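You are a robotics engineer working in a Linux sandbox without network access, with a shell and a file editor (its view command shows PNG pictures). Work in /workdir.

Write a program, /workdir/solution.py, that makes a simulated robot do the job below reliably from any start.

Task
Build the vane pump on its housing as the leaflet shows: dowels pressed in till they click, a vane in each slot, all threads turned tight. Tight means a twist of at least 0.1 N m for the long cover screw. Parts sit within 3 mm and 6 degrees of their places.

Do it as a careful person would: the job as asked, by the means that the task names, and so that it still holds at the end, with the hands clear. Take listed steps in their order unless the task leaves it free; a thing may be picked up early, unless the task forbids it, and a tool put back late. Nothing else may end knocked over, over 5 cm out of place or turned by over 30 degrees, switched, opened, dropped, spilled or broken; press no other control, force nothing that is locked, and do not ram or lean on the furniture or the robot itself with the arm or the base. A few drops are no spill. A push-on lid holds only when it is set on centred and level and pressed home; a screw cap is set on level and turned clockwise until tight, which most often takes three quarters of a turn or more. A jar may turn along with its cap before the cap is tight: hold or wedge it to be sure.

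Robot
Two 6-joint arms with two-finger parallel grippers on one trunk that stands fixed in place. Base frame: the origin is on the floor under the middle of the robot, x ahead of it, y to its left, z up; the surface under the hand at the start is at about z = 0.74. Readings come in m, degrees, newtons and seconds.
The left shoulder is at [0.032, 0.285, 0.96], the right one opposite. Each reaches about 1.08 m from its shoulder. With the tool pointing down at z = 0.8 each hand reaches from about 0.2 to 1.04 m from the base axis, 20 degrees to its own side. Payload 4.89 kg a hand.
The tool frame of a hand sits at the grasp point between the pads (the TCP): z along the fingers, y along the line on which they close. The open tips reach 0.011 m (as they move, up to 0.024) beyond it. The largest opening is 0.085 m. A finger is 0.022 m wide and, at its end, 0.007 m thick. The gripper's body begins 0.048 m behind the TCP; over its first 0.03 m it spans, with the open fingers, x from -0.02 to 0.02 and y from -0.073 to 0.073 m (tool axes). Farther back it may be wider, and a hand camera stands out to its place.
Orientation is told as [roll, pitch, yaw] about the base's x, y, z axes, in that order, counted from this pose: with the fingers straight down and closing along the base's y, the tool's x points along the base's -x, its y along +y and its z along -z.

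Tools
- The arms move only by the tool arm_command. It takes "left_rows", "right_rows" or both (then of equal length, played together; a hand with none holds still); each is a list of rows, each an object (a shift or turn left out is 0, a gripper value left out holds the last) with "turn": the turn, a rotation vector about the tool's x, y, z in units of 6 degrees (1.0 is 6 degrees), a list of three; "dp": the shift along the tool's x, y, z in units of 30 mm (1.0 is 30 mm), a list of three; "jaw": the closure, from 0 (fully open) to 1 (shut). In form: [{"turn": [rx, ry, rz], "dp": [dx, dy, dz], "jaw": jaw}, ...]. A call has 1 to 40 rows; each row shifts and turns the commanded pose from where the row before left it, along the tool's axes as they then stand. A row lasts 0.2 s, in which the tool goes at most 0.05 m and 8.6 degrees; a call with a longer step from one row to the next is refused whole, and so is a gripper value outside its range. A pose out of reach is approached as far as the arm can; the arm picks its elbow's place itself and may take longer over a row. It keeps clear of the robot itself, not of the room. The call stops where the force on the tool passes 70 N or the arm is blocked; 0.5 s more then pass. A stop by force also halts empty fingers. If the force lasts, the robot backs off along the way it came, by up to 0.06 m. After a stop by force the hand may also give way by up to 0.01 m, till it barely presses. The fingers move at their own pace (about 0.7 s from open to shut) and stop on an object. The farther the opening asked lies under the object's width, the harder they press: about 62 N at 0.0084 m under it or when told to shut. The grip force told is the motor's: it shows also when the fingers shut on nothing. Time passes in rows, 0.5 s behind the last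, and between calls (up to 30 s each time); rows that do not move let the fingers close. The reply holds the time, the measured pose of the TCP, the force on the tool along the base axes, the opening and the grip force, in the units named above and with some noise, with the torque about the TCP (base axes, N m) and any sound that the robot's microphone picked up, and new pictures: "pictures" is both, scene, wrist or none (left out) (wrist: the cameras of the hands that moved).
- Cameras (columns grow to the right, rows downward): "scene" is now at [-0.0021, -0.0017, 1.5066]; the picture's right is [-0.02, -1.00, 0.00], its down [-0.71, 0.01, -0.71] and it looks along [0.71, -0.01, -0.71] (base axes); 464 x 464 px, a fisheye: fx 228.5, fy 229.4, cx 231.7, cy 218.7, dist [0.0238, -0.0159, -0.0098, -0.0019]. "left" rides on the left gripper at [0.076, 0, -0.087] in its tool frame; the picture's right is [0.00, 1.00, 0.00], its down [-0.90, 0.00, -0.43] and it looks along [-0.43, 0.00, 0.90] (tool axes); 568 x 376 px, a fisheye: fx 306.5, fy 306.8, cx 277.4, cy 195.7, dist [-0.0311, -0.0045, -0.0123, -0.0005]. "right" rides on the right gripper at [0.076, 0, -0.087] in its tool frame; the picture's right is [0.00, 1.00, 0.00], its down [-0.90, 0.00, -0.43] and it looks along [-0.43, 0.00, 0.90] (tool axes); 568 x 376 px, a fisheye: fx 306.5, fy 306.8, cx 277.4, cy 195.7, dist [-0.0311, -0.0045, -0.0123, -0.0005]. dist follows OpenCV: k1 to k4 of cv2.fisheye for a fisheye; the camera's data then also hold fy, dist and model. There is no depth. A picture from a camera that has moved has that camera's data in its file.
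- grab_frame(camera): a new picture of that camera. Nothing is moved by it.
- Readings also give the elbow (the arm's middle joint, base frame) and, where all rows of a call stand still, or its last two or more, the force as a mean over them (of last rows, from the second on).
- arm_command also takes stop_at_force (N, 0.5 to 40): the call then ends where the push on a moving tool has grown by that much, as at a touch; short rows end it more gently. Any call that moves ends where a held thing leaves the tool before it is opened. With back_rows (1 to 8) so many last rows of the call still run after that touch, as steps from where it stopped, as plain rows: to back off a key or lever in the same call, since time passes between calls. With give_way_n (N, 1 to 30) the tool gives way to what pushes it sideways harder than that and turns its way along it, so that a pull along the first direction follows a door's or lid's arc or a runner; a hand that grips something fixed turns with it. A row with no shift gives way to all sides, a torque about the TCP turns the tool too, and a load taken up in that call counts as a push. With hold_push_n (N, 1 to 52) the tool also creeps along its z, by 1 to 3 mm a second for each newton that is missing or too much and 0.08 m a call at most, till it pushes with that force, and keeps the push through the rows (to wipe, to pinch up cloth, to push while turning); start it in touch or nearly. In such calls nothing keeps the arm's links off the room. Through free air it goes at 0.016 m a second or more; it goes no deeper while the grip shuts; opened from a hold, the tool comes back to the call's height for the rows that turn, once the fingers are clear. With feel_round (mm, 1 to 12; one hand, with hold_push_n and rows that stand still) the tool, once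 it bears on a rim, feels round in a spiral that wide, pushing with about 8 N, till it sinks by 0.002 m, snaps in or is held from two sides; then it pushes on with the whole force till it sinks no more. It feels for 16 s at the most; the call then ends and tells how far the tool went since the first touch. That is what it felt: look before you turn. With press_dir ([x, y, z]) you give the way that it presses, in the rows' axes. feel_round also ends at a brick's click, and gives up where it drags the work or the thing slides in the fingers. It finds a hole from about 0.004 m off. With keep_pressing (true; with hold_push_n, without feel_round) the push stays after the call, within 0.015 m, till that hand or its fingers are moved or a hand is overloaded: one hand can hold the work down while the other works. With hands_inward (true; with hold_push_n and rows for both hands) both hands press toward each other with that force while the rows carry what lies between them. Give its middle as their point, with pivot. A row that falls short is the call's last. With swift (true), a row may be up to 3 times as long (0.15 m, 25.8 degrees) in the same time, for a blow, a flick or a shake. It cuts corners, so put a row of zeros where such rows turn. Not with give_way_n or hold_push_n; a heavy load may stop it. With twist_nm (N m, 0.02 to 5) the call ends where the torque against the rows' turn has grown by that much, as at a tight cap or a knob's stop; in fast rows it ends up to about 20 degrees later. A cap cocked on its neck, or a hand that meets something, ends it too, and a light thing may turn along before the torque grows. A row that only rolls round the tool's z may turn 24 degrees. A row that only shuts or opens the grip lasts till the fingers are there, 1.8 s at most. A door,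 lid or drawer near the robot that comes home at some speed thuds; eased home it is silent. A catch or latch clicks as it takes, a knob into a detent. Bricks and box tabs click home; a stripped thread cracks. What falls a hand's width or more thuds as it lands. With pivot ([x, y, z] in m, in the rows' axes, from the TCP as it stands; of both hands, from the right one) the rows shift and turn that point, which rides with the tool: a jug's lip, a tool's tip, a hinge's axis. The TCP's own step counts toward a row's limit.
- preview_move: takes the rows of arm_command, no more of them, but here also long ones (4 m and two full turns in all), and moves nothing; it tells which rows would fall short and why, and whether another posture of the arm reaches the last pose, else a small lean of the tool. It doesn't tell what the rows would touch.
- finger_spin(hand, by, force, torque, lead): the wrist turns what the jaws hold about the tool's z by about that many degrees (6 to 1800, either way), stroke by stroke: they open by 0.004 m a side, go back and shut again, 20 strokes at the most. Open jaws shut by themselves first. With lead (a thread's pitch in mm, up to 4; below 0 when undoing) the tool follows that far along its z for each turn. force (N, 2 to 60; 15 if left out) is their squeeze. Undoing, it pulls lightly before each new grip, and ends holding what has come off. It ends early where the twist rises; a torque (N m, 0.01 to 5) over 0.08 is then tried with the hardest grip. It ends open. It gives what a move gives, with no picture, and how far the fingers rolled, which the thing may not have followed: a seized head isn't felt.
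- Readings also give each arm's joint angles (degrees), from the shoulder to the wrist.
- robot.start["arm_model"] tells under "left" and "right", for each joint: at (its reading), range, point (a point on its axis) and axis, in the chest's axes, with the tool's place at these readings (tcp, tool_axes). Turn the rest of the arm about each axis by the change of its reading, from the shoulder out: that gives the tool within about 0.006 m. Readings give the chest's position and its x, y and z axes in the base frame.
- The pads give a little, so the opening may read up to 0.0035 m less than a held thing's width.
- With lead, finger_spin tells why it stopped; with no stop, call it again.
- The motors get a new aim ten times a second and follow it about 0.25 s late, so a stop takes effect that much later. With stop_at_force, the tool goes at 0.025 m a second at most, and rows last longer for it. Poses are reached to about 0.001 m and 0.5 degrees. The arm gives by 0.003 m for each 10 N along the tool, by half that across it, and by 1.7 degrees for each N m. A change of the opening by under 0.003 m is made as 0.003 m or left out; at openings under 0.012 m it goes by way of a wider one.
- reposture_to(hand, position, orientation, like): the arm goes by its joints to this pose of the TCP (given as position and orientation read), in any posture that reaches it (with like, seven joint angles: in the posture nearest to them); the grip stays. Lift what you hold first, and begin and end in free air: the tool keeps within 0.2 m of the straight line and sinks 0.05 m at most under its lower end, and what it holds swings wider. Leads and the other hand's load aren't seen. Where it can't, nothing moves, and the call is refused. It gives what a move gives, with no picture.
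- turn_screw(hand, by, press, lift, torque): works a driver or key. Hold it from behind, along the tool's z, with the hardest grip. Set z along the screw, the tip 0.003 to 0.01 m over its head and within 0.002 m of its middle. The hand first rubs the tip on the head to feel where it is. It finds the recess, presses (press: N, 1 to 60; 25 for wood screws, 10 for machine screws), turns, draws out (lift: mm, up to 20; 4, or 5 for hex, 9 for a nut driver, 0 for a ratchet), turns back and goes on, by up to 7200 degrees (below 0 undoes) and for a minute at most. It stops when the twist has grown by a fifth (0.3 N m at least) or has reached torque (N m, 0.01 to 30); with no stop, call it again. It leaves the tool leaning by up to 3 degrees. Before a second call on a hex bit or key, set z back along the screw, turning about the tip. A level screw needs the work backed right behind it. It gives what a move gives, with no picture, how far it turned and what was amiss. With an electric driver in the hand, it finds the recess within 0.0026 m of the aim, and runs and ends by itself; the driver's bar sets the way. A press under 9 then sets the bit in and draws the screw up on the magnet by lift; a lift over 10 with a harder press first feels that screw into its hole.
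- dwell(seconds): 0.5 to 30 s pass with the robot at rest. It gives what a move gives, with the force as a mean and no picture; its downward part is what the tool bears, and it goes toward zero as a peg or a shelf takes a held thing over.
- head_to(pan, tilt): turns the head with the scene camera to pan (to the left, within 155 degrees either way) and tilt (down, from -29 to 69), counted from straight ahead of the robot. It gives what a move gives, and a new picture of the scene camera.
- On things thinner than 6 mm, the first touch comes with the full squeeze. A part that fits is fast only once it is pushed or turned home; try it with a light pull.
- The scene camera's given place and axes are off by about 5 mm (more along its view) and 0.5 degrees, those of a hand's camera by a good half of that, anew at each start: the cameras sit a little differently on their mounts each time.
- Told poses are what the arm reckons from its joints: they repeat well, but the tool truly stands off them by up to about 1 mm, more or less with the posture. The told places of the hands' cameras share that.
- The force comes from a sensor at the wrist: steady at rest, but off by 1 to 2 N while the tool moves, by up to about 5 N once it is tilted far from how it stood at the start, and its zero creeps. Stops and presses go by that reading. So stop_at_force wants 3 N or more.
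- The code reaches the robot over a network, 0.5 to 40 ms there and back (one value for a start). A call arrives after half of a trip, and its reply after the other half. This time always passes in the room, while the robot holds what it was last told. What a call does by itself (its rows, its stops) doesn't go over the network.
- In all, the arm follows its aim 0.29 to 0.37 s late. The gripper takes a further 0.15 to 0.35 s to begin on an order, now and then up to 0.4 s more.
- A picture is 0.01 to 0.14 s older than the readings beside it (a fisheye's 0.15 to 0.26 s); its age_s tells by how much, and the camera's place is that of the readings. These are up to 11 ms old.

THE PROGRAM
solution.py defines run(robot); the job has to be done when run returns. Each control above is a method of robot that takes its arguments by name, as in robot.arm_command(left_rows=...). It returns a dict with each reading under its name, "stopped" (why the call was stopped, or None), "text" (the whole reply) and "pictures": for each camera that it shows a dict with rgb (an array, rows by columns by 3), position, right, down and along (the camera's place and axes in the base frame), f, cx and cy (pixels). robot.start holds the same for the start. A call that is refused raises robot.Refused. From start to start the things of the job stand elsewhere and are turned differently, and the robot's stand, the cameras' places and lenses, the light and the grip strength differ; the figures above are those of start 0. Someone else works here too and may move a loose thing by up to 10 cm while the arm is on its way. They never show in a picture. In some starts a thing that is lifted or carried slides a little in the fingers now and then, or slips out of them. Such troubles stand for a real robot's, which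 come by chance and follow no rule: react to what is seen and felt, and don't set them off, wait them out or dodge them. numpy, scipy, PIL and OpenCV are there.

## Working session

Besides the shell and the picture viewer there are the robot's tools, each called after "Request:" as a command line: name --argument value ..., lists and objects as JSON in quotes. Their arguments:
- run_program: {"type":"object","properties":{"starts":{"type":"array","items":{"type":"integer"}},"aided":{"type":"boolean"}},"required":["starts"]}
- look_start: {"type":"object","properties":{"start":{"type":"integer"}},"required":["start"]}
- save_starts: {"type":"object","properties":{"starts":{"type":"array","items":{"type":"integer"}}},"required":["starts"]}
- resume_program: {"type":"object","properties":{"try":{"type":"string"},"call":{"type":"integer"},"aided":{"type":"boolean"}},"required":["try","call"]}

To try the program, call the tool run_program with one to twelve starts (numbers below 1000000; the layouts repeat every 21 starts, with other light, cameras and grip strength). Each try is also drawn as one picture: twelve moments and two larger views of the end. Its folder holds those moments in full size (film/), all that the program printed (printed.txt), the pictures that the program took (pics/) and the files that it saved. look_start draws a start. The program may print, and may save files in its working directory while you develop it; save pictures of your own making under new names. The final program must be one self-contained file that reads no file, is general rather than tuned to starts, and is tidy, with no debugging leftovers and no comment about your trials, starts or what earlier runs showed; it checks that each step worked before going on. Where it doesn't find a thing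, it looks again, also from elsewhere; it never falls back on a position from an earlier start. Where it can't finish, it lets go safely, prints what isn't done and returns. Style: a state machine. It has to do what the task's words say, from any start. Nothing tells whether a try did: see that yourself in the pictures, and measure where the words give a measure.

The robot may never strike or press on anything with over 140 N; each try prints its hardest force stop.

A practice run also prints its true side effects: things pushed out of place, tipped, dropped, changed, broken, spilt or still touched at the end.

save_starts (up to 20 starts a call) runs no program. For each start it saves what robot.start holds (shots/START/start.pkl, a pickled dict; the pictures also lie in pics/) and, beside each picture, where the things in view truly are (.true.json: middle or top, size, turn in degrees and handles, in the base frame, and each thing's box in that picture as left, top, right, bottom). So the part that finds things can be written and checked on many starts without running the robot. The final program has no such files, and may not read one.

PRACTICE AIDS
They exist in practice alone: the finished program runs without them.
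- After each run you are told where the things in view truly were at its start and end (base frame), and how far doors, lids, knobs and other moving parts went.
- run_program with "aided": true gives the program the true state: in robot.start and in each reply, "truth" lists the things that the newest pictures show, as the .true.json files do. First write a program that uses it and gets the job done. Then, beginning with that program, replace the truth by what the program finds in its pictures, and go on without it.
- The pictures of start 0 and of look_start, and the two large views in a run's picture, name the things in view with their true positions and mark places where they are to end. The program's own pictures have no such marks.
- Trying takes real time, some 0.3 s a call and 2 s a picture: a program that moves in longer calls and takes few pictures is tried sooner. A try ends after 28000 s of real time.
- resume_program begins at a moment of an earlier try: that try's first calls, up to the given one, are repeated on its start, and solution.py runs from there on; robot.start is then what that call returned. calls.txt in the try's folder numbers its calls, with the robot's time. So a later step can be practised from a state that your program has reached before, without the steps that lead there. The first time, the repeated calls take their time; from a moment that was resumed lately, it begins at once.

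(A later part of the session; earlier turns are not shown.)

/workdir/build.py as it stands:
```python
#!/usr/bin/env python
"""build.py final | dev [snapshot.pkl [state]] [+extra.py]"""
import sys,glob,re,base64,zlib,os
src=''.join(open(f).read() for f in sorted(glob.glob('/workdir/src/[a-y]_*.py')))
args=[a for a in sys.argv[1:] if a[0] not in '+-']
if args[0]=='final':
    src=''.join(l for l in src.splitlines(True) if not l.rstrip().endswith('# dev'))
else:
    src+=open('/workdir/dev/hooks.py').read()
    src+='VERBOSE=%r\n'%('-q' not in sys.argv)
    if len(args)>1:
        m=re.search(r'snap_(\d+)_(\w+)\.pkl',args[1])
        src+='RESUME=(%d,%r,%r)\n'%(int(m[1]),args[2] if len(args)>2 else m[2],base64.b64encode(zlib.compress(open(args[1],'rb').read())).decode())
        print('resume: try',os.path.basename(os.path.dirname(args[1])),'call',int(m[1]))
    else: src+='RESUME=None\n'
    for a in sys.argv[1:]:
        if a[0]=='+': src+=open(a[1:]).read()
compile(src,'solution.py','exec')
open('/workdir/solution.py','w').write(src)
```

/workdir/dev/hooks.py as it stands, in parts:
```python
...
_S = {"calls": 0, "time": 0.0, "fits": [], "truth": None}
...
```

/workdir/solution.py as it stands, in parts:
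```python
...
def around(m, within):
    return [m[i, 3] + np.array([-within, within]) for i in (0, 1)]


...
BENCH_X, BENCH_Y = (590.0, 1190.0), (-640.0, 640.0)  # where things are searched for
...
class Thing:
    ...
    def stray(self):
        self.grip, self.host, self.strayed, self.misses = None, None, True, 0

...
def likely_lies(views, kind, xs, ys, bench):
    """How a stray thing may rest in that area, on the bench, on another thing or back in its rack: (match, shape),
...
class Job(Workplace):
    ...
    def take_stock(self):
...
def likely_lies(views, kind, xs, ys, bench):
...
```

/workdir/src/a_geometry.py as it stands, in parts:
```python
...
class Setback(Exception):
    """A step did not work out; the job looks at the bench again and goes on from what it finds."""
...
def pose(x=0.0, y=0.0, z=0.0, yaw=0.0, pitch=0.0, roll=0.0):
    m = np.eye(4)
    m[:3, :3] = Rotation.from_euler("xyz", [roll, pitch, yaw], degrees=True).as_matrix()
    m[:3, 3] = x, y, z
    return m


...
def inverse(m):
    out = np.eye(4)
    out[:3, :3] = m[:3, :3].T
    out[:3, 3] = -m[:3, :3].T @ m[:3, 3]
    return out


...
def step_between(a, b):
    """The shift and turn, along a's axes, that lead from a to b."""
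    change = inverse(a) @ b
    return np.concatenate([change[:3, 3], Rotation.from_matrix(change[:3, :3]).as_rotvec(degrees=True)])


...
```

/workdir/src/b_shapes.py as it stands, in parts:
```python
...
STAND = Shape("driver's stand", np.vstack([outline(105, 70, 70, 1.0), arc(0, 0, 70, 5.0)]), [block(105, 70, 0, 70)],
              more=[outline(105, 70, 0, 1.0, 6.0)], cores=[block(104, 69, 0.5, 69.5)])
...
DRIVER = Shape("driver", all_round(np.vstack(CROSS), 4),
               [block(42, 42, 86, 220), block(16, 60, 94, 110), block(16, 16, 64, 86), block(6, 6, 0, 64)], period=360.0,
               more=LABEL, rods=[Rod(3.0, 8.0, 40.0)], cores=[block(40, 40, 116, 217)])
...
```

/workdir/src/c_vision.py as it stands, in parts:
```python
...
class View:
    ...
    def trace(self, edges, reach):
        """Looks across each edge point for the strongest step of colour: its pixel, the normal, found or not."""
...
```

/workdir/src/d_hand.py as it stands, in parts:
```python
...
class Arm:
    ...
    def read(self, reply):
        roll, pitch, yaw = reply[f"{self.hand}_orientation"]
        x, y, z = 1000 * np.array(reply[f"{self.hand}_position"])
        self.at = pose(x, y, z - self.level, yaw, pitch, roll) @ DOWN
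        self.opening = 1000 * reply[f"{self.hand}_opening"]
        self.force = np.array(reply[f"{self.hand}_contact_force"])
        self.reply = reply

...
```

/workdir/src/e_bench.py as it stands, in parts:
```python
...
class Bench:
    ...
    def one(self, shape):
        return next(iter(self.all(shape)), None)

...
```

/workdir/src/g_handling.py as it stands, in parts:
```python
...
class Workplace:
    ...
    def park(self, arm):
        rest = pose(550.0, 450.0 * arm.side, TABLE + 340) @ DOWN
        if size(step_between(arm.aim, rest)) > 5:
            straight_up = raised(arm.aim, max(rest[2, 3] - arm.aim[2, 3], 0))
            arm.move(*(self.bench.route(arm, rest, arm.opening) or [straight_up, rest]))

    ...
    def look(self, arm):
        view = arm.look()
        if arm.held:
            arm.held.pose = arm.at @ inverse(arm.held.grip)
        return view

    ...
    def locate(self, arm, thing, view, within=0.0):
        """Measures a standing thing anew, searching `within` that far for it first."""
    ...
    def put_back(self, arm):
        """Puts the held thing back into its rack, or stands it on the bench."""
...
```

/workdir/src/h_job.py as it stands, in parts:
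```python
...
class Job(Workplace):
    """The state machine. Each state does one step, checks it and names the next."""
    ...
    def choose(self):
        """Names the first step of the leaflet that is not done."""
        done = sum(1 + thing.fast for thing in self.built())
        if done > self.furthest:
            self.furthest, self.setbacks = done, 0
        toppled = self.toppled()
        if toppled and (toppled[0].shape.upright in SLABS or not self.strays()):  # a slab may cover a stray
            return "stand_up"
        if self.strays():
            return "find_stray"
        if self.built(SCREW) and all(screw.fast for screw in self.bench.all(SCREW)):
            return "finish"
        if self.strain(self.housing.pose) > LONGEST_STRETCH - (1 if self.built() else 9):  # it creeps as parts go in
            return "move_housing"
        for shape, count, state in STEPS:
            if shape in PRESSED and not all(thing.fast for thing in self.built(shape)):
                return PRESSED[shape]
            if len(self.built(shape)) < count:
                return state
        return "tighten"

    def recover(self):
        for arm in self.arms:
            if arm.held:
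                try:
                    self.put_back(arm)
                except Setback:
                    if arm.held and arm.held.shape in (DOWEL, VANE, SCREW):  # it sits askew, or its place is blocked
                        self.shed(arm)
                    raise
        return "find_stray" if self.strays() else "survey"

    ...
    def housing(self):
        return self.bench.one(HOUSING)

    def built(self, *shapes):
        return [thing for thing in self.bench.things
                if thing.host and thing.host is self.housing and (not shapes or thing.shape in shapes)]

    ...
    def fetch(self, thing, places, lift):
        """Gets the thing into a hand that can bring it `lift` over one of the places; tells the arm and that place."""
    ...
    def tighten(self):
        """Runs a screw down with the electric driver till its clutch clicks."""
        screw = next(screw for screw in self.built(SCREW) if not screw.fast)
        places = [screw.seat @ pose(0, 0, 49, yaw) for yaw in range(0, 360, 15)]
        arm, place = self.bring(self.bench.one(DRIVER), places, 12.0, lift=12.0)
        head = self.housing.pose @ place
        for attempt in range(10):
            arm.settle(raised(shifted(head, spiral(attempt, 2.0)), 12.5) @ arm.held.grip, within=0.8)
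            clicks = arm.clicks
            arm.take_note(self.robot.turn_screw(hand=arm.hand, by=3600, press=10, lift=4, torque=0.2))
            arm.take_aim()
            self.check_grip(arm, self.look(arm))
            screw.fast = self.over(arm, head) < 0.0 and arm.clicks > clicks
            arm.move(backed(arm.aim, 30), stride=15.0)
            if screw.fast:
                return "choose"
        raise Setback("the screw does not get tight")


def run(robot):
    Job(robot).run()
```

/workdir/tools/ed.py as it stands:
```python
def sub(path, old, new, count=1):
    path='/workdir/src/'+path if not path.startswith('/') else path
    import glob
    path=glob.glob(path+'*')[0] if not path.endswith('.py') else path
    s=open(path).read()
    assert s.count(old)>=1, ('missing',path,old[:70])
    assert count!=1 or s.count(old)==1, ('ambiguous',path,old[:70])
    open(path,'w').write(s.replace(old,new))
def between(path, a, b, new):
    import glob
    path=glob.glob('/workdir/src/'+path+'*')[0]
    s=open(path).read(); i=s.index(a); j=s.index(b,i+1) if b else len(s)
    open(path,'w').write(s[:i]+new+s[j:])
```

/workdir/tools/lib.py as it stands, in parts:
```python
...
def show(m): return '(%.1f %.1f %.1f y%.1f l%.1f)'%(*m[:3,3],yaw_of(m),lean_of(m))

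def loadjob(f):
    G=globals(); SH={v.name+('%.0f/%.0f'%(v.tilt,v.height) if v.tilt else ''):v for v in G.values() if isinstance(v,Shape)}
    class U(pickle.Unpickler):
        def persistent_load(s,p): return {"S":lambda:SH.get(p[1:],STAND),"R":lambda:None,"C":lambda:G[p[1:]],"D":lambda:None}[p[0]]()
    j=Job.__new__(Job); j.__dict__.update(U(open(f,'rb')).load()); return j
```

```bash
cd /workdir && cp -r src src_old7 && sed -n 176,190p src/b_shapes.py && python3 - <<'EOF'
exec(open('tools/ed.py').read())
sub('h','''            return "finish"
        if self.strain''','''            return "finish" if self.driver_is_back() else "return_driver"
        if self.strain''')
sub('h','''        for arm in self.arms:
            if arm.held:
                self.put_back(arm)
            self.park(arm)
        print("The pump is built.")''','''        for arm in self.arms:
            self.park(arm)
        print("The pump is built.")''')
sub('h','''        raise Setback("the screw does not get tight")
''','''        raise Setback("the screw does not get tight")

    def return_driver(self):
        """Puts the driver back. It spins freely in its stand, so it may have to be taken and set anew."""
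        driver = self.bench.one(DRIVER)
        arm, _ = self.fetch(driver, [inverse(self.housing.pose) @ driver.host.pose @ driver.seat], 0.0)
        self.put_back(arm)
        self.locate(arm, driver, self.look(arm), within=10.0)
        if not self.driver_is_back():
            raise Setback("the driver has turned in its stand")
        return "choose"

    def driver_is_back(self):
        driver = self.bench.one(DRIVER)
        return driver.stands and abs(step_between(self.bench.one(STAND).pose, driver.pose)[5]) < 20
''')
EOF
grep -n -B2 -A12 "^def lies_of\|^def likely_lies" src/*.py | cut -c1-170; cat dev/hooks.py | head -70
```

```text
VANE_RACK = Shape("vane rack", outline(116, 72, 11, 4.0), [block(116, 72, 0, 11)])
SCREW_RACK = Shape("screw rack", outline(73, 28.5, 32, 4.5), [block(73, 29, 0, 32)])
STAND = Shape("driver's stand", np.vstack([outline(105, 70, 70, 1.0), arc(0, 0, 70, 5.0)]), [block(105, 70, 0, 70)],
              more=[outline(105, 70, 0, 1.0, 6.0)], cores=[block(104, 69, 0.5, 69.5)])
CROSS = [line((1.5, y, 220), (5.25, y, 220), 1.0) for y in (-1.4, 1.4)] + [line((5.25, -1.4, 220), (5.25, 1.4, 220), 1.4)]
LABEL = ([line((-20.6, y, 127), (-20.6, y, 189), 4.0) for y in (-13, 13)]
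         + [line((-20.6, -13, z), (-20.6, 13, z)) for z in (125.5, 190.5)])
DRIVER = Shape("driver", all_round(np.vstack(CROSS), 4),
               [block(42, 42, 86, 220), block(16, 60, 94, 110), block(16, 16, 64, 86), block(6, 6, 0, 64)], period=360.0,
               more=LABEL, rods=[Rod(3.0, 8.0, 40.0)], cores=[block(40, 40, 116, 217)])

ROTOR_RODS = (Rod(6.0, 0.6, 19.0, foot=True), Rod(20.8, 19.0, 38.7, True, True), Rod(6.0, 38.7, 50.4, crown=True))
SCREW_RODS = (Rod(2.7, 0.3, 45.0, foot=True), Rod(5.25, 45.0, 48.5, True, True))
DOWEL_RODS = (Rod(2.9, 0.4, 9.5, foot=True), Rod(3.8, 11.0, 42.0), Rod(2.7, 45.0, 45.5, crown=True))
SEAL_RODS = (Rod(12.0, 0.0, 8.0, True, True),)
src/b_shapes.py-211-
src/b_shapes.py-212-
src/b_shapes.py:213:def lies_of(shape):
src/b_shapes.py-214-    """All the ways in which that kind of thing can rest, the more upright first."""
src/b_shapes.py-215-    return [shape.upright] + [other for other in TOPPLED if other.upright is shape.upright]
--
src/f_finding.py-203-
src/f_finding.py-204-
src/f_finding.py:205:def likely_lies(views, kind, xs, ys, bench):
src/f_finding.py-206-    """How a stray thing may rest in that area, on the bench, on another thing or back in its rack: (match, shape),
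src/f_finding.py-207-    the best first."""
src/f_finding.py-208-    if kind in SLABS:
src/f_finding.py-209-        return slab_lies(views, kind, xs, ys, bench)
src/f_finding.py-210-    boxes = bench.boxes()
src/f_finding.py-211-    views = [view.screened([box.grown(np.array([2.0, 2.0, -0.5])) for box in boxes]) for view in views]
src/f_finding.py-212-    unshaded = [view.unshaded() for view in views]
src/f_finding.py-213-    grounds = [patch.grown(np.array([8.0, 8.0, 0.0])) for patch in patches(views, xs, ys, bench)]
src/f_finding.py-214-    grounds += [box for box in boxes if box.half[:2].min() > 12]
src/f_finding.py-215-    found, middle = [], pose(np.mean(xs), np.mean(ys))
src/f_finding.py-216-    rack, seats = bench.vacancies(kind)
src/f_finding.py-217-    for seat in seats:


# ---- development hooks
import pickle as _pickle, base64 as _b64, zlib as _zlib, traceback as _tb, time as _time
_S = {"calls": 0, "time": 0.0, "fits": [], "truth": None}
def show(m): return '(%.1f %.1f %.1f y%.1f l%.1f)' % (*m[:3, 3], yaw_of(m), lean_of(m))
_LOG = open("log.txt", "w", buffering=1)
def trace(text): _LOG.write("%4d #%-3d %s\n" % (_S["calls"], len(_S["fits"]) - 1, text))
class _Robot:
    def __init__(s, r): s._r = r; s.start = r.start; s.Refused = r.Refused
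    def __getattr__(s, n):
        f = getattr(s._r, n)
        def g(**k):
            _S["calls"] += 1
            if _S["calls"] - _S.get("first", 0) > _S.get("most", 1100): raise RuntimeError("dev guard: too many calls")
            r = f(**k)
            _S["time"] = r.get("time", _S["time"])
            if r.get("truth"): _S["truth"] = r["truth"]
            extra = [l for l in r["text"].split("\n") if n != "grab_frame" and not l.startswith(("time", "left_", "right_", "chest", "head", "stopped", "Stopped")) and l.strip() and "joints allow" not in l and "stops so far" not in l]
            st = r.get("stopped")
            if st and "changed by as much as was asked" in st: st = None
            extra = [l for l in extra if l != r.get("stopped")]
            if st or extra: trace("      [%s] %s %s" % (n, str(st)[:250], " | ".join(extra)[:400]))
            return r
        return g
_view_init = View.__init__
def _vi(self, *a): _view_init(self, *a); self.call = _S["calls"]
View.__init__ = _vi
_fit = fit
def _shape_data(sh): return dict(name=sh.name, face=sh.face, more=sh.more, period=sh.period, rods=[vars(r) for r in sh.rods], solids=[(b.frame, b.half) for b in sh.solids], cores=[(b.frame, b.half) for b in sh.cores])
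def fit(views, shape, guess, *a, **k):
    k.update(zip(("play", "reaches", "boxes"), a))
    vs = [dict(call=v.call, told=v.told.copy(), mount=v.mount.copy(), screens=[(b.frame, b.half) for b in v.screens]) for v in views]
    r = _fit(views, shape, guess, **k)
    if shape.tilt or len(_S["fits"]) > 1500: return r
    if "boxes" in k: k = dict(k, boxes=[(b.frame, b.half) for b in k["boxes"]])
    _S["fits"].append(dict(call=_S["calls"], views=vs, shape=_shape_data(shape), guess=guess.copy(), k=k, pose=r.pose.copy(), support=r.support, seen=r.seen))
    return r
def _sn(v): return v.name + ("%.0f/%.0f" % (v.tilt, v.height) if v.tilt else "")
_SHAPES = {_sn(v): v for v in list(globals().values()) if isinstance(v, Shape)}
class _P(_pickle.Pickler):
    def persistent_id(s, o):
        if isinstance(o, Shape) and _SHAPES.get(_sn(o)) is o: return "S" + _sn(o)
        if isinstance(o, _Robot): return "R"
        if isinstance(o, type) and o.__name__ in globals() and globals()[o.__name__] is o and o.__module__ == __name__: return "C" + o.__name__
        if isinstance(o, dict) and "text" in o and "stopped" in o: return "D"
_NAMES = {"housing": "vane pump housing", "lip seal": "lip seal", "port plate": "bronze port plate", "cam ring": "cam ring", "rotor": "slotted rotor", "cover": "vane pump cover", "vane": "carbon vane", "dowel": "stepped dowel", "screw": "long cover screw", "driver": "electric cross screwdriver"}
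_look = Workplace.look
def _lk(self, arm):
    v = _look(self, arm)
    T = _S["truth"]
    if T:
        for th in self.bench.things:
            if th.strayed or th.shape.name not in _NAMES or (th.host is not None and th.host.grip is not None): continue
            c = carry(th.pose, (0, 0, 153 if th.shape is DRIVER else th.shape.height / 2))
            ts = [t for t in T if t["name"] == _NAMES[th.shape.name]]
            if not ts: continue
            t = min(ts, key=lambda t: size(1000 * np.array(t["centre"]) - c)); d = 1000 * np.array(t["centre"]) - c
            many = th.shape in (VANE, DOWEL, SCREW)
            if th is arm.held:
                if size(d) > 2.2 or t["tilt"] > (3 if th.shape is VANE else 2): trace(f"   ?? HELD {th.shape.name} off(tool) {np.round(arm.at[:3, :3].T @ d, 1)} tilt {t['tilt']} dyaw {wrapped(t['yaw'] - yaw_of(th.pose), th.shape.period or 1):.0f}")
            elif (size(d) > 8 and not many) or t["tilt"] > 3:
                key = (id(th), tuple(t["centre"]))
                if key not in _S: _S[key] = 1; trace(f"   ?? MOVED {th.shape.name} by {np.round(d)} at {t['centre']} yaw {t['yaw']} tilt {t['tilt']}")
    return v
Workplace.look = _lk
def snapshot(job, state):
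    if state == "choose": return
    if state not in ("take_stock", "calibrate"): job.overview = []
    trace("== %s  t=%.0f cpu=%.0f" % (state, _S["time"], _time.process_time()))
```

```bash
cd /workdir && python3 - <<'EOF'
exec(open('tools/ed.py').read())
sub('h','''        driver = self.bench.one(DRIVER)
        arm, _ = self.fetch(driver, [inverse(self.housing.pose) @ driver.host.pose @ driver.seat], 0.0)
''','''        driver, stand = self.bench.one(DRIVER), self.bench.one(STAND)
        arm, _ = self.fetch(driver, [inverse(self.housing.pose) @ stand.pose @ driver.seat], 0.0)
''')
EOF
grep -h "has left the fingers" runs/0[3-6]*/log.txt | sed 's/.*!! //' | sort | uniq -c | sort -rn | head -20; grep -l "SLID driver" runs/*/log.txt | wc -l; ls runs/068_start75/snap_*finish*
cat > dev/y2.py <<'EOF'
_dib = Job.driver_is_back
def _d(self):
    ok = _dib(self)
    if ok and not _S.get("forced"):
        _S["forced"] = 1
        d = self.bench.one(DRIVER); d.pose = d.pose @ pose(yaw=30)
        trace("   forced retake")
        return False
    return ok
Job.driver_is_back = _d
EOF
./build.py dev runs/068_start75/snap_0458_finish.pkl return_driver +dev/y2.py -q
```

```text
     44 set_vane: the vane has left the fingers
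     16 set_dowel: the dowel has left the fingers
     11 set_ring: the cam ring has left the fingers
     10 set_screw: the screw has left the fingers
      9 set_rotor: the rotor has left the fingers
      9 set_cover: the cover has left the fingers
      8 set_seal: the lip seal has left the fingers
      8 set_plate: the port plate has left the fingers
      8 move_housing: the housing has left the fingers
      2 stand_up: the vane has left the fingers
      1 tighten: the driver has left the fingers
      1 stand_up: the dowel has left the fingers
      1 move_housing: the rotor has left the fingers
      1 find_stray: the cam ring has left the fingers
      1 exp: the lip seal has left the fingers
      1  263 #140 the cover has left the fingers
      1  258 #106 the cover has left the fingers
      1  251 #116 the cover has left the fingers
      1  240 #138 the cam ring has left the fingers
      1  238 #105 the cover has left the fingers
10
runs/068_start75/snap_0458_finish.pkl
resume: try 068_start75 call 458
```

```bash
cd /workdir && f=$(grep -l "driver has left the fingers" runs/*/log.txt); echo $f; grep -B10 -A14 "driver has left the fingers" $f | cut -c1-200
```

```text
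runs/046_start30/log.txt
 410 #-1  == tighten  t=0 cpu=1
 410 #-1     plan right take (898.9 -468.9 948.6 y0.0 l0.0) put (735.8 -13.4 1030.6 y15.0 l0.0)
 412 #0      locate driver (899.5 -471.3 746.0 y-1.1 l0.0) moved [ 0.58 -2.41 -1.07] sup 0.99 seen 0.71
 414 #1      locate driver (900.1 -471.4 746.1 y-1.9 l0.0) moved [ 0.67 -0.09 -0.82] sup 0.94 seen 0.71
 415 #1      settle 0 miss 0.40 [-0.07 -0.43  0.61 -0.1  -0.1   0.02]
 417 #1      gripped driver opening 42.5 46.1 N off [-0.17 -0.    0.61 -0.   -0.1   0.  ] F [-0.9  0.3  0.2]
 418 #1   -- DROP driver row 2 of 15
 419 #1         [arm_command] None heard: thud
 419 #1   !! tighten: the driver has left the fingers
 419 #1   == recover  t=739 cpu=1
 419 #1   == find_stray  t=739 cpu=1
 421 #1   Traceback (most recent call last):
  File "solution.py", line 2118, in run
    job.run(RESUME[1])
    ~~~~~~~^^^^^^^^^^^
  File "solution.py", line 1591, in run
    state = getattr(self, state)()
  File "solution.py", line 2193, in _fs
    trace(str([(t["name"], t["centre"], t["yaw"], t["tilt"], t["size"]) for t in _S["truth"] if "driver" in t["name"] or "bar" in t["name"]]))
                                        ~^^^^^^^
KeyError: 'yaw'
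```

Request:
resume_program --try "068_start75" --call 458 --aided true

```text
start 75: the program ran to its end; ended at 974 s after 69 calls; force stops 0; side effects: none; picture: runs/069_start75/film.png
truly, at the start (base frame, m): vane pump housing middle [0.771, 0.02, 0.757], turned -24.0 degrees; lip seal middle [0.998, -0.031, 0.744], turned 114.0 degrees; bronze port plate middle [0.757, 0.256, 0.744], turned 121.0 degrees; cam ring middle [0.929, 0.123, 0.75], turned -101.0 degrees; slotted rotor middle [1.007, 0.026, 0.765], turned 88.0 degrees; carbon vane middle [0.89, -0.08, 0.754], turned 0.0 degrees; carbon vane middle [0.89, -0.12, 0.754], turned 0.0 degrees; carbon vane middle [0.89, -0.16, 0.754], turned 0.0 degrees; vane pump cover middle [0.761, -0.145, 0.752], turned 46.0 degrees; stepped dowel middle [0.92, 0.358, 0.776], turned -90.0 degrees; stepped dowel middle [0.92, 0.324, 0.776], turned -90.0 degrees; long cover screw middle [0.92, -0.23, 0.768], turned -90.0 degrees; long cover screw middle [0.92, -0.27, 0.768], turned -90.0 degrees; electric cross screwdriver middle [0.9, -0.371, 0.899], turned 0.0 degrees; way bar (green end pushed in: it drives in; red: o middle [0.9, -0.376, 0.848], slid to 0.005 (shut -0.005, open 0.005)
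truly, at the end (base frame, m): vane pump housing middle [0.718, -0.011, 0.757], turned -90.0 degrees; bronze port plate middle [0.719, -0.011, 0.778], turned 89.0 degrees; cam ring middle [0.719, -0.011, 0.792], turned 90.0 degrees; vane pump cover middle [0.719, -0.011, 0.814], turned 90.0 degrees; long cover screw middle [0.715, 0.026, 0.792], turned -99.0 degrees; long cover screw middle [0.722, -0.048, 0.792], turned -37.0 degrees; electric cross screwdriver middle [0.897, -0.367, 0.899], turned 0.0 degrees; way bar (green end pushed in: it drives in; red: o middle [0.898, -0.373, 0.849], slid to 0.005 (shut -0.005, open 0.005)
truly, parts that move: way bar (green end pushed in: it drives in; red: o slides from -5 (shut) to 5 (open) mm: 5 at the start, 5 to 5 on the way, 5 at the end; electric cross screwdriver shaft turns from 0 (shut) to 360 (open) degrees: 0 at the start, -4484.2 to 0 on the way, -4484.2 at the end
return_driver: the driver has turned in its stand
The pump is built.
```

```bash
cd /workdir && cut -c1-200 runs/069_start75/log.txt; sed -n '/def return_driver/,/^def run/p' src/h_job.py; sed -n '/DROP driver/,$p' runs/046_start30/log.txt | tail -5 | cut -c1-200; grep -l "DROP driver" runs/*/log.txt
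```

```text
 458 #-1  == return_driver  t=0 cpu=1
 460 #6      in hand driver 0.0 1.00 of [0.82 0.8  0.64 0.65 0.63 0.65 0.57]
 460 #7      locate driver's stand (899.6 -369.7 740.0 y-0.2 l0.0) moved [-0.12 -0.46 -0.16] sup 0.96 seen 0.44
 463 #7      settle 2 miss 0.17 [ 0.14  0.09  0.3  -0.   -0.    0.14]
 464 #7      over [ 0.06 -0.16 53.5  -0.1  -0.   -0.14] F [ 0.9  0.4 -2.2] open 42.1
 465 #14     in hand driver 0.0 0.98 of [0.71 0.7  0.54 0.52 0.49 0.51 0.4 ]
 465 #14     over [ 0.06 -0.16 53.5  -0.1  -0.   -0.14] F [ 0.9  0.4 -2.2] open 42.1
 467 #14     over [ 0.46 -0.46 40.7  -0.1  -0.   -0.14] F [ 0.8  0.7 -2.4] open 42.1
 471 #14     settle 2 miss 0.18 [ 0.1  -0.2   0.3  -0.1  -0.    0.14]
 473 #14     over [ 0.83 -0.44 -0.18 -0.4  -0.7  -0.14] F [ 3.5 -0.6  0.2] open 42.1
 477 #15     locate driver (898.1 -368.4 745.9 y1.0 l0.0) moved [-1.55  1.24  1.12] sup 0.96 seen 0.71
 477 #15     forced retake
 477 #15  !! return_driver: the driver has turned in its stand
 477 #15  == recover  t=885 cpu=1
 477 #15  == survey  t=885 cpu=1
 504 #15  == take_stock  t=919 cpu=1
 504 #15     pump: 0.55 of [0.55 0.19 0.11]
 504 #16     dowel rack: 1.08 of [1.08 0.32 0.3 ]
 504 #17     vane rack: 1.06 of [1.06 0.34 0.32]
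 504 #18     screw rack: 1.07 of [1.07 0.31 0.22]
 504 #19     driver votes 2.6 at 906 -360 [0.45]
 504 #19     pump (718.2 -10.7 740.0 y89.5 l0.0)
 504 #19     dowel rack (918.9 370.1 740.0 y90.1 l0.0)
 504 #19     vane rack (908.8 -119.9 740.0 y89.8 l0.0)
 504 #19     screw rack (919.9 -249.6 740.0 y90.1 l0.0)
 504 #19     driver's stand (899.3 -369.7 740.0 y0.0 l0.0)
 504 #19  == return_driver  t=919 cpu=13
 504 #19     plan right take (898.1 -368.4 948.6 y31.0 l0.0) put (899.6 -369.7 948.6 y-0.2 l0.0)
 506 #20     locate driver (897.9 -368.5 746.0 y0.8 l0.0) moved [-1.600e-01 -1.000e-02 -3.013e+01] sup 0.91 seen 0.71
 508 #21     locate driver (898.2 -368.4 746.0 y1.8 l0.0) moved [0.29 0.1  0.98] sup 0.95 seen 0.71
 509 #21     settle 0 miss 0.44 [-0.47  0.21 -0.59  0.2   0.1   0.1 ]
 511 #21     gripped driver opening 42.4 57.8 N off [-0.26  0.    0.01  0.    0.1   0.  ] F [0.9 1.4 1.1]
 514 #28     in hand driver 0.4 1.00 of [0.91 0.76 0.6  0.62 0.61 0.59 0.5 ]
 514 #29     locate driver's stand (899.7 -369.2 740.0 y0.2 l0.0) moved [0.04 0.52 0.37] sup 0.93 seen 0.44
 520 #29     settle 5 miss 0.49 [ 0.03 -0.13 -0.1   0.1  -0.    0.11]
 522 #29     over [-0.33 -0.38  0.5  -0.1  -0.   -0.11] F [0.8 0.7 2.4] open 42.4
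 526 #30     locate driver (895.8 -365.4 746.0 y3.0 l0.0) moved [-3.84  3.75  2.82] sup 0.88 seen 0.71
 526 #30  == finish  t=970 cpu=13
 527 #30  == done  t=974 cpu=13
    def return_driver(self):
        """Puts the driver back. It spins freely in its stand, so it may have to be taken and set anew."""
        driver, stand = self.bench.one(DRIVER), self.bench.one(STAND)
        arm, _ = self.fetch(driver, [inverse(self.housing.pose) @ stand.pose @ driver.seat], 0.0)
        self.put_back(arm)
        self.locate(arm, driver, self.look(arm), within=10.0)
        if not self.driver_is_back():
            raise Setback("the driver has turned in its stand")
        return "choose"

    def driver_is_back(self):
        driver = self.bench.one(DRIVER)
        return driver.stands and abs(step_between(self.bench.one(STAND).pose, driver.pose)[5]) < 20


def run(robot):
  File "solution.py", line 2193, in _fs
    trace(str([(t["name"], t["centre"], t["yaw"], t["tilt"], t["size"]) for t in _S["truth"] if "driver" in t["name"] or "bar" in t["name"]]))
                                        ~^^^^^^^
KeyError: 'yaw'

runs/046_start30/log.txt
```

```bash
cd /workdir/tools && cat > t72.py <<'EOF'
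import lib
from lib import *
j=loadjob('/workdir/runs/068_start65/snap_0508_take_stock.pkl')
views=sum(j.overview,[])
d=j.bench.one(DRIVER); d.stray()
t=time.time()
for area in (around(d.pose,220.0),(BENCH_X,BENCH_Y)):
    r=likely_lies(views,DRIVER,*area,j.bench)
    print([(round(m.support,2),show(m.pose),s.name) for m,s in r[:4]],round(time.time()-t))
print(j.take_stock())
EOF
OMP_NUM_THREADS=1 python3 t72.py 2>&1 | tail -12 | cut -c1-300; cd .. ; ./build.py final; wc -l solution.py; awk 'length>124' solution.py | wc -l; grep -n "trace\|snapshot\|# dev\|show(\|open(\|pickle" solution.py; python3 -m pyflakes solution.py 2>&1 | head
```

```text
[(np.float64(0.8), '(849.6 -321.1 746.0 y-0.2 l0.0)', 'driver'), (np.float64(0.22), '(794.2 -306.6 740.0 y180.0 l0.0)', 'driver'), (np.float64(0.19), '(861.4 -165.2 772.1 y180.0 l0.0)', 'driver'), (np.float64(0.16), '(794.3 -306.7 740.0 y-0.4 l0.0)', 'driver')] 3
[(np.float64(0.8), '(849.6 -321.1 746.0 y-0.2 l0.0)', 'driver'), (np.float64(0.25), '(1174.0 -232.8 740.0 y96.4 l0.0)', 'driver'), (np.float64(0.24), '(1149.3 -236.6 740.0 y-85.3 l0.0)', 'driver'), (np.float64(0.22), '(794.2 -306.6 740.0 y-179.9 l0.0)', 'driver')] 13
choose
2290 solution.py
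1
420:    def trace(self, edges, reach):
456:    def misses(x, traces):
460:            for view, points, uv, normal in traces])
462:    def traced(reach):
465:        traces, counts, shares = [], [], [0.0]
471:                uv, normal, found = view.trace(edges[seen], reach)
472:                traces.append((view, own[seen][found, :3], uv[found], normal[found]))
475:        return traces if sum(len(uv) for _, _, uv, _ in traces) >= 6 else None, sum(counts), max(shares)
478:        traces, _, seen = traced(reach)
479:        if not traces:
481:        miss = misses(unknown, traces)
482:        slopes = np.stack([(misses(unknown + 0.01 * e, traces) - miss) / 0.01 for e in np.eye(len(spread))], 1)
491:    traces, count, seen = traced(2.5)
495:    return Match(m, (np.abs(misses(unknown, traces)) < 1.6).sum() / count if traces else 0.0, seen)
python3.13: No module named pyflakes
```

```bash
cd /workdir && sed -n 1,140p src/a_geometry.py; grep -n "#" solution.py | cut -c1-190 | grep -v "# -----" | sed 's/^\([0-9]*\):.*#/\1 #/'
```

```text
"""Builds the vane pump: finds the parts with the hand cameras, stacks them on the housing, tightens the screws.

Lengths are in mm and angles in degrees, in the robot's base frame. A pose is a 4 x 4 matrix. A part's own frame
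has its origin in the middle of its underside and its x along its long side.
"""
import contextlib
import copy
import itertools
import re
from dataclasses import dataclass, field, replace

import cv2
import numpy as np
from scipy import fft
from scipy.optimize import least_squares, linear_sum_assignment
from scipy.spatial.transform import Rotation

TABLE = 740.0


class Setback(Exception):
    """A step did not work out; the job looks at the bench again and goes on from what it finds."""


# ---------------------------------------------------------------------------------------------------- geometry

def pose(x=0.0, y=0.0, z=0.0, yaw=0.0, pitch=0.0, roll=0.0):
    m = np.eye(4)
    m[:3, :3] = Rotation.from_euler("xyz", [roll, pitch, yaw], degrees=True).as_matrix()
    m[:3, 3] = x, y, z
    return m


DOWN = pose(pitch=180.0)  # the tool with its fingers straight down, closing along y


def inverse(m):
    out = np.eye(4)
    out[:3, :3] = m[:3, :3].T
    out[:3, 3] = -m[:3, :3].T @ m[:3, 3]
    return out


def carry(m, points):
    return np.asarray(points, float) @ m[:3, :3].T + m[:3, 3]


def shifted(m, shift):
    out = m.copy()
    out[:3, 3] += shift
    return out


def raised(m, height):
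    return shifted(m, (0.0, 0.0, height))


def nudged(m, step):
    """The pose after a shift and a turn (six numbers) along its own axes."""
    change = np.eye(4)
    change[:3, :3] = Rotation.from_rotvec(step[3:], degrees=True).as_matrix()
    change[:3, 3] = step[:3]
    return m @ change


def step_between(a, b):
    """The shift and turn, along a's axes, that lead from a to b."""
    change = inverse(a) @ b
    return np.concatenate([change[:3, 3], Rotation.from_matrix(change[:3, :3]).as_rotvec(degrees=True)])


def wrapped(angle, period=360.0):
    return (angle + period / 2) % period - period / 2


def yaw_of(m):
    return float(np.degrees(np.arctan2(m[1, 0], m[0, 0])))


def lean_of(m):
    return float(np.degrees(np.arccos(np.clip(m[2, 2], -1.0, 1.0))))


def apart(a, b):
    """How far two poses lie from each other, seen from above."""
    return float(np.hypot(*(a[:2, 3] - b[:2, 3])))


def size(vector):
    return float(np.linalg.norm(vector))


@dataclass
class Box:
    frame: np.ndarray
    half: np.ndarray

    @staticmethod
    def spanning(xs, ys, zs):
        ends = np.sort(np.array([xs, ys, zs], float))
        return Box(pose(*ends.mean(1)), (ends[:, 1] - ends[:, 0]) / 2)

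    def at(self, m):
        return Box(m @ self.frame, self.half)

    def grown(self, margin):
        return Box(self.frame, self.half + margin)

    def hides(self, eye, points, margin=0.0):
        """Which of the points the box hides from the eye."""
        to_box = inverse(self.frame)
        start = carry(to_box, eye)
        way = carry(to_box, points) - start
        way[np.abs(way) < 1e-9] = 1e-9
        half = self.half + margin
        a, b = (-half - start) / way, (half - start) / way
        enter, leave = np.minimum(a, b).max(-1), np.maximum(a, b).min(-1)
        return (enter < leave) & (leave > 0) & (enter < 1)

    def distance(self, points):
        """From the box's surface; below zero inside it."""
        q = np.abs(carry(inverse(self.frame), points)) - self.half
        return np.linalg.norm(np.maximum(q, 0), axis=-1) + np.minimum(q.max(-1), 0)

    def lattice(self, spacing):
        axes = [np.linspace(-h, h, int(np.ceil(2 * h / spacing)) + 1) for h in self.half]
        return carry(self.frame, np.stack(np.meshgrid(*axes), -1).reshape(-1, 3))


def block(length, width, bottom, top, x=0.0, y=0.0):
    return Box.spanning((x - length / 2, x + length / 2), (y - width / 2, y + width / 2), (bottom, top))
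34 # the tool with its fingers straight down, closing along y
135 # An edge is a list of rows (x, y, z, tx, ty, tz): points with the edge's direction there.
200 # whether its lower rim stands out
201 # whether its upper rim does
221 # the edges in the plane by which it is searched for
222 # boxes that hold all of it
223 # it looks the same after this turn; 0 if it is round
224 # edges in other planes
226 # boxes inside it that hide some of its own edges
227 # the edges that show when it lies face down
260 # the lie that it is handled like
296 # when they fall, they may come to rest at any slant
328 # with its stub caught in the mouth of a hole
441 # the share of the edge points in view that the pictures confirm
442 # the share of the edge points that the best picture has in view
445 # how far a fit may move a thing along and about its axes
559 # the driver is searched for by the cross on its top
590 # from the shoulder to the wrist, with the elbow still a little bent
615 # the block across from the camera
635 # of the last joint
656 # the forearm's end is its thickest
674 # how the camera sits off its told place
675 # how far the told heights lie over the true ones
754 # the still rows let the arm come to rest before a picture
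755 # late word of a loss that is already known
820 # where things are searched for
821 # anything unknown on the bench is taken to be this high
824 # what each rack holds, and where
836 # the rack or the housing that it belongs in now, if any
837 # its pose in the host's frame
838 # how it was last taken
839 # the tool's pose in its frame, while it is held
840 # the opening that was read when it was gripped
841 # pressed home or turned tight
842 # it is not known where or how it lies
843 # how often in a row it was not where it was thought to be
844 # how often it has been searched for since it was last moved
845 # how often it has been dragged since it was last held
846 # the tool's poses in which the hand was held up over it since then
878 # the distance to the nearest unknown thing
879 # the distance to the nearest place that is not bench top
929 # it shows as a small hole in the top
961 # fingertips may skim what a thing lies on
1095 # off the support, where other edges may pass for its own
1233 # from above it is too round to tell which way it fell
1257 # the fingertips' height over its underside
1258 # where the gripped stretch ends
1259 # how far under its width the jaws are sent
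1260 # how much wider they come to it
1262 # of the closing line from its y axis
1263 # of the fingers' middle from its own, across the closing line
1264 # it is built in only from grips that lean less than this
1284 # along its axis: the point that the pads cover, and the limits that the fingers keep within
1285 # about its axis
1333 # for slabs at any slant
1339 # to draw a toppled thing, as it lies, away from a neighbour
1347 # a target, in the tool's frame
1355 # the tool's pose in the thing's frame
1440 # a seal's underside looks half like its face
1454 # it stands loosely, and a brush would turn it
1489 # it may hang on a dowel
1508 # the fingers come down along its sides
1514 # the pads set the rest right
1528 # the fingers hide it
1539 # a dowel mirrors the dark pads
1550 # once let go, a screw slides in by itself
1551 # a slight lean takes the driver's bit far off
1632 # the camera looks down on the rack
1684 # the thing may lag behind the fingers
1703 # the cover has no bore to hook into
1775 # x, y, pitch
1779 # setbacks in a row
1780 # the whole job takes about 50
1812 # a slab may cover a stray
1818 # it creeps as parts go in
1833 # it sits askew, or its place is blocked
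1946 # it may have toppled
2007 # it may lie in the ring's bore
2048 # its face hardly shows, but it is known how it was laid
2060 # its slant is too uncertain to set it straight into a hole
2086 # they make room as they are built in
```

```bash
cd /workdir && python3 - <<'EOF'
import ast,re,collections,builtins,symtable
src=open('solution.py').read(); t=ast.parse(src)
words=collections.Counter(re.findall(r'[A-Za-z_]\w*',src))
defs=set()
for n in ast.walk(t):
    if isinstance(n,(ast.FunctionDef,ast.ClassDef)): defs.add(n.name)
    if isinstance(n,(ast.Import,ast.ImportFrom)): defs|={a.asname or a.name for a in n.names}
for n in t.body:
    if isinstance(n,ast.Assign): defs|={x.id for x in ast.walk(n.targets[0]) if isinstance(x,ast.Name)}
print('used once:',[d for d in defs if words[d]<2])
# undefined globals / unused locals
top=symtable.symtable(src,'s','exec'); G={s.get_name() for s in top.get_symbols() if s.is_assigned() or s.is_imported() or s.is_namespace()}
def walk(tb):
    for s in tb.get_symbols():
        if s.is_global() and s.get_name() not in G and not hasattr(builtins,s.get_name()): print('undefined',tb.get_name(),s.get_name())
    for c in tb.get_children(): walk(c)
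walk(top)
for f in ast.walk(t):
    if isinstance(f,ast.FunctionDef):
        st={x.id for x in ast.walk(f) if isinstance(x,ast.Name) and isinstance(x.ctx,ast.Store)}|{a.arg for a in f.args.args}
        ld={x.id for x in ast.walk(f) if isinstance(x,ast.Name) and isinstance(x.ctx,ast.Load)}
        u=st-ld-{'_','self'}
        if u: print('unused in',f.name,u)
EOF
cp solution.py final_070.py
```

```text
used once: ['__post_init__']
```

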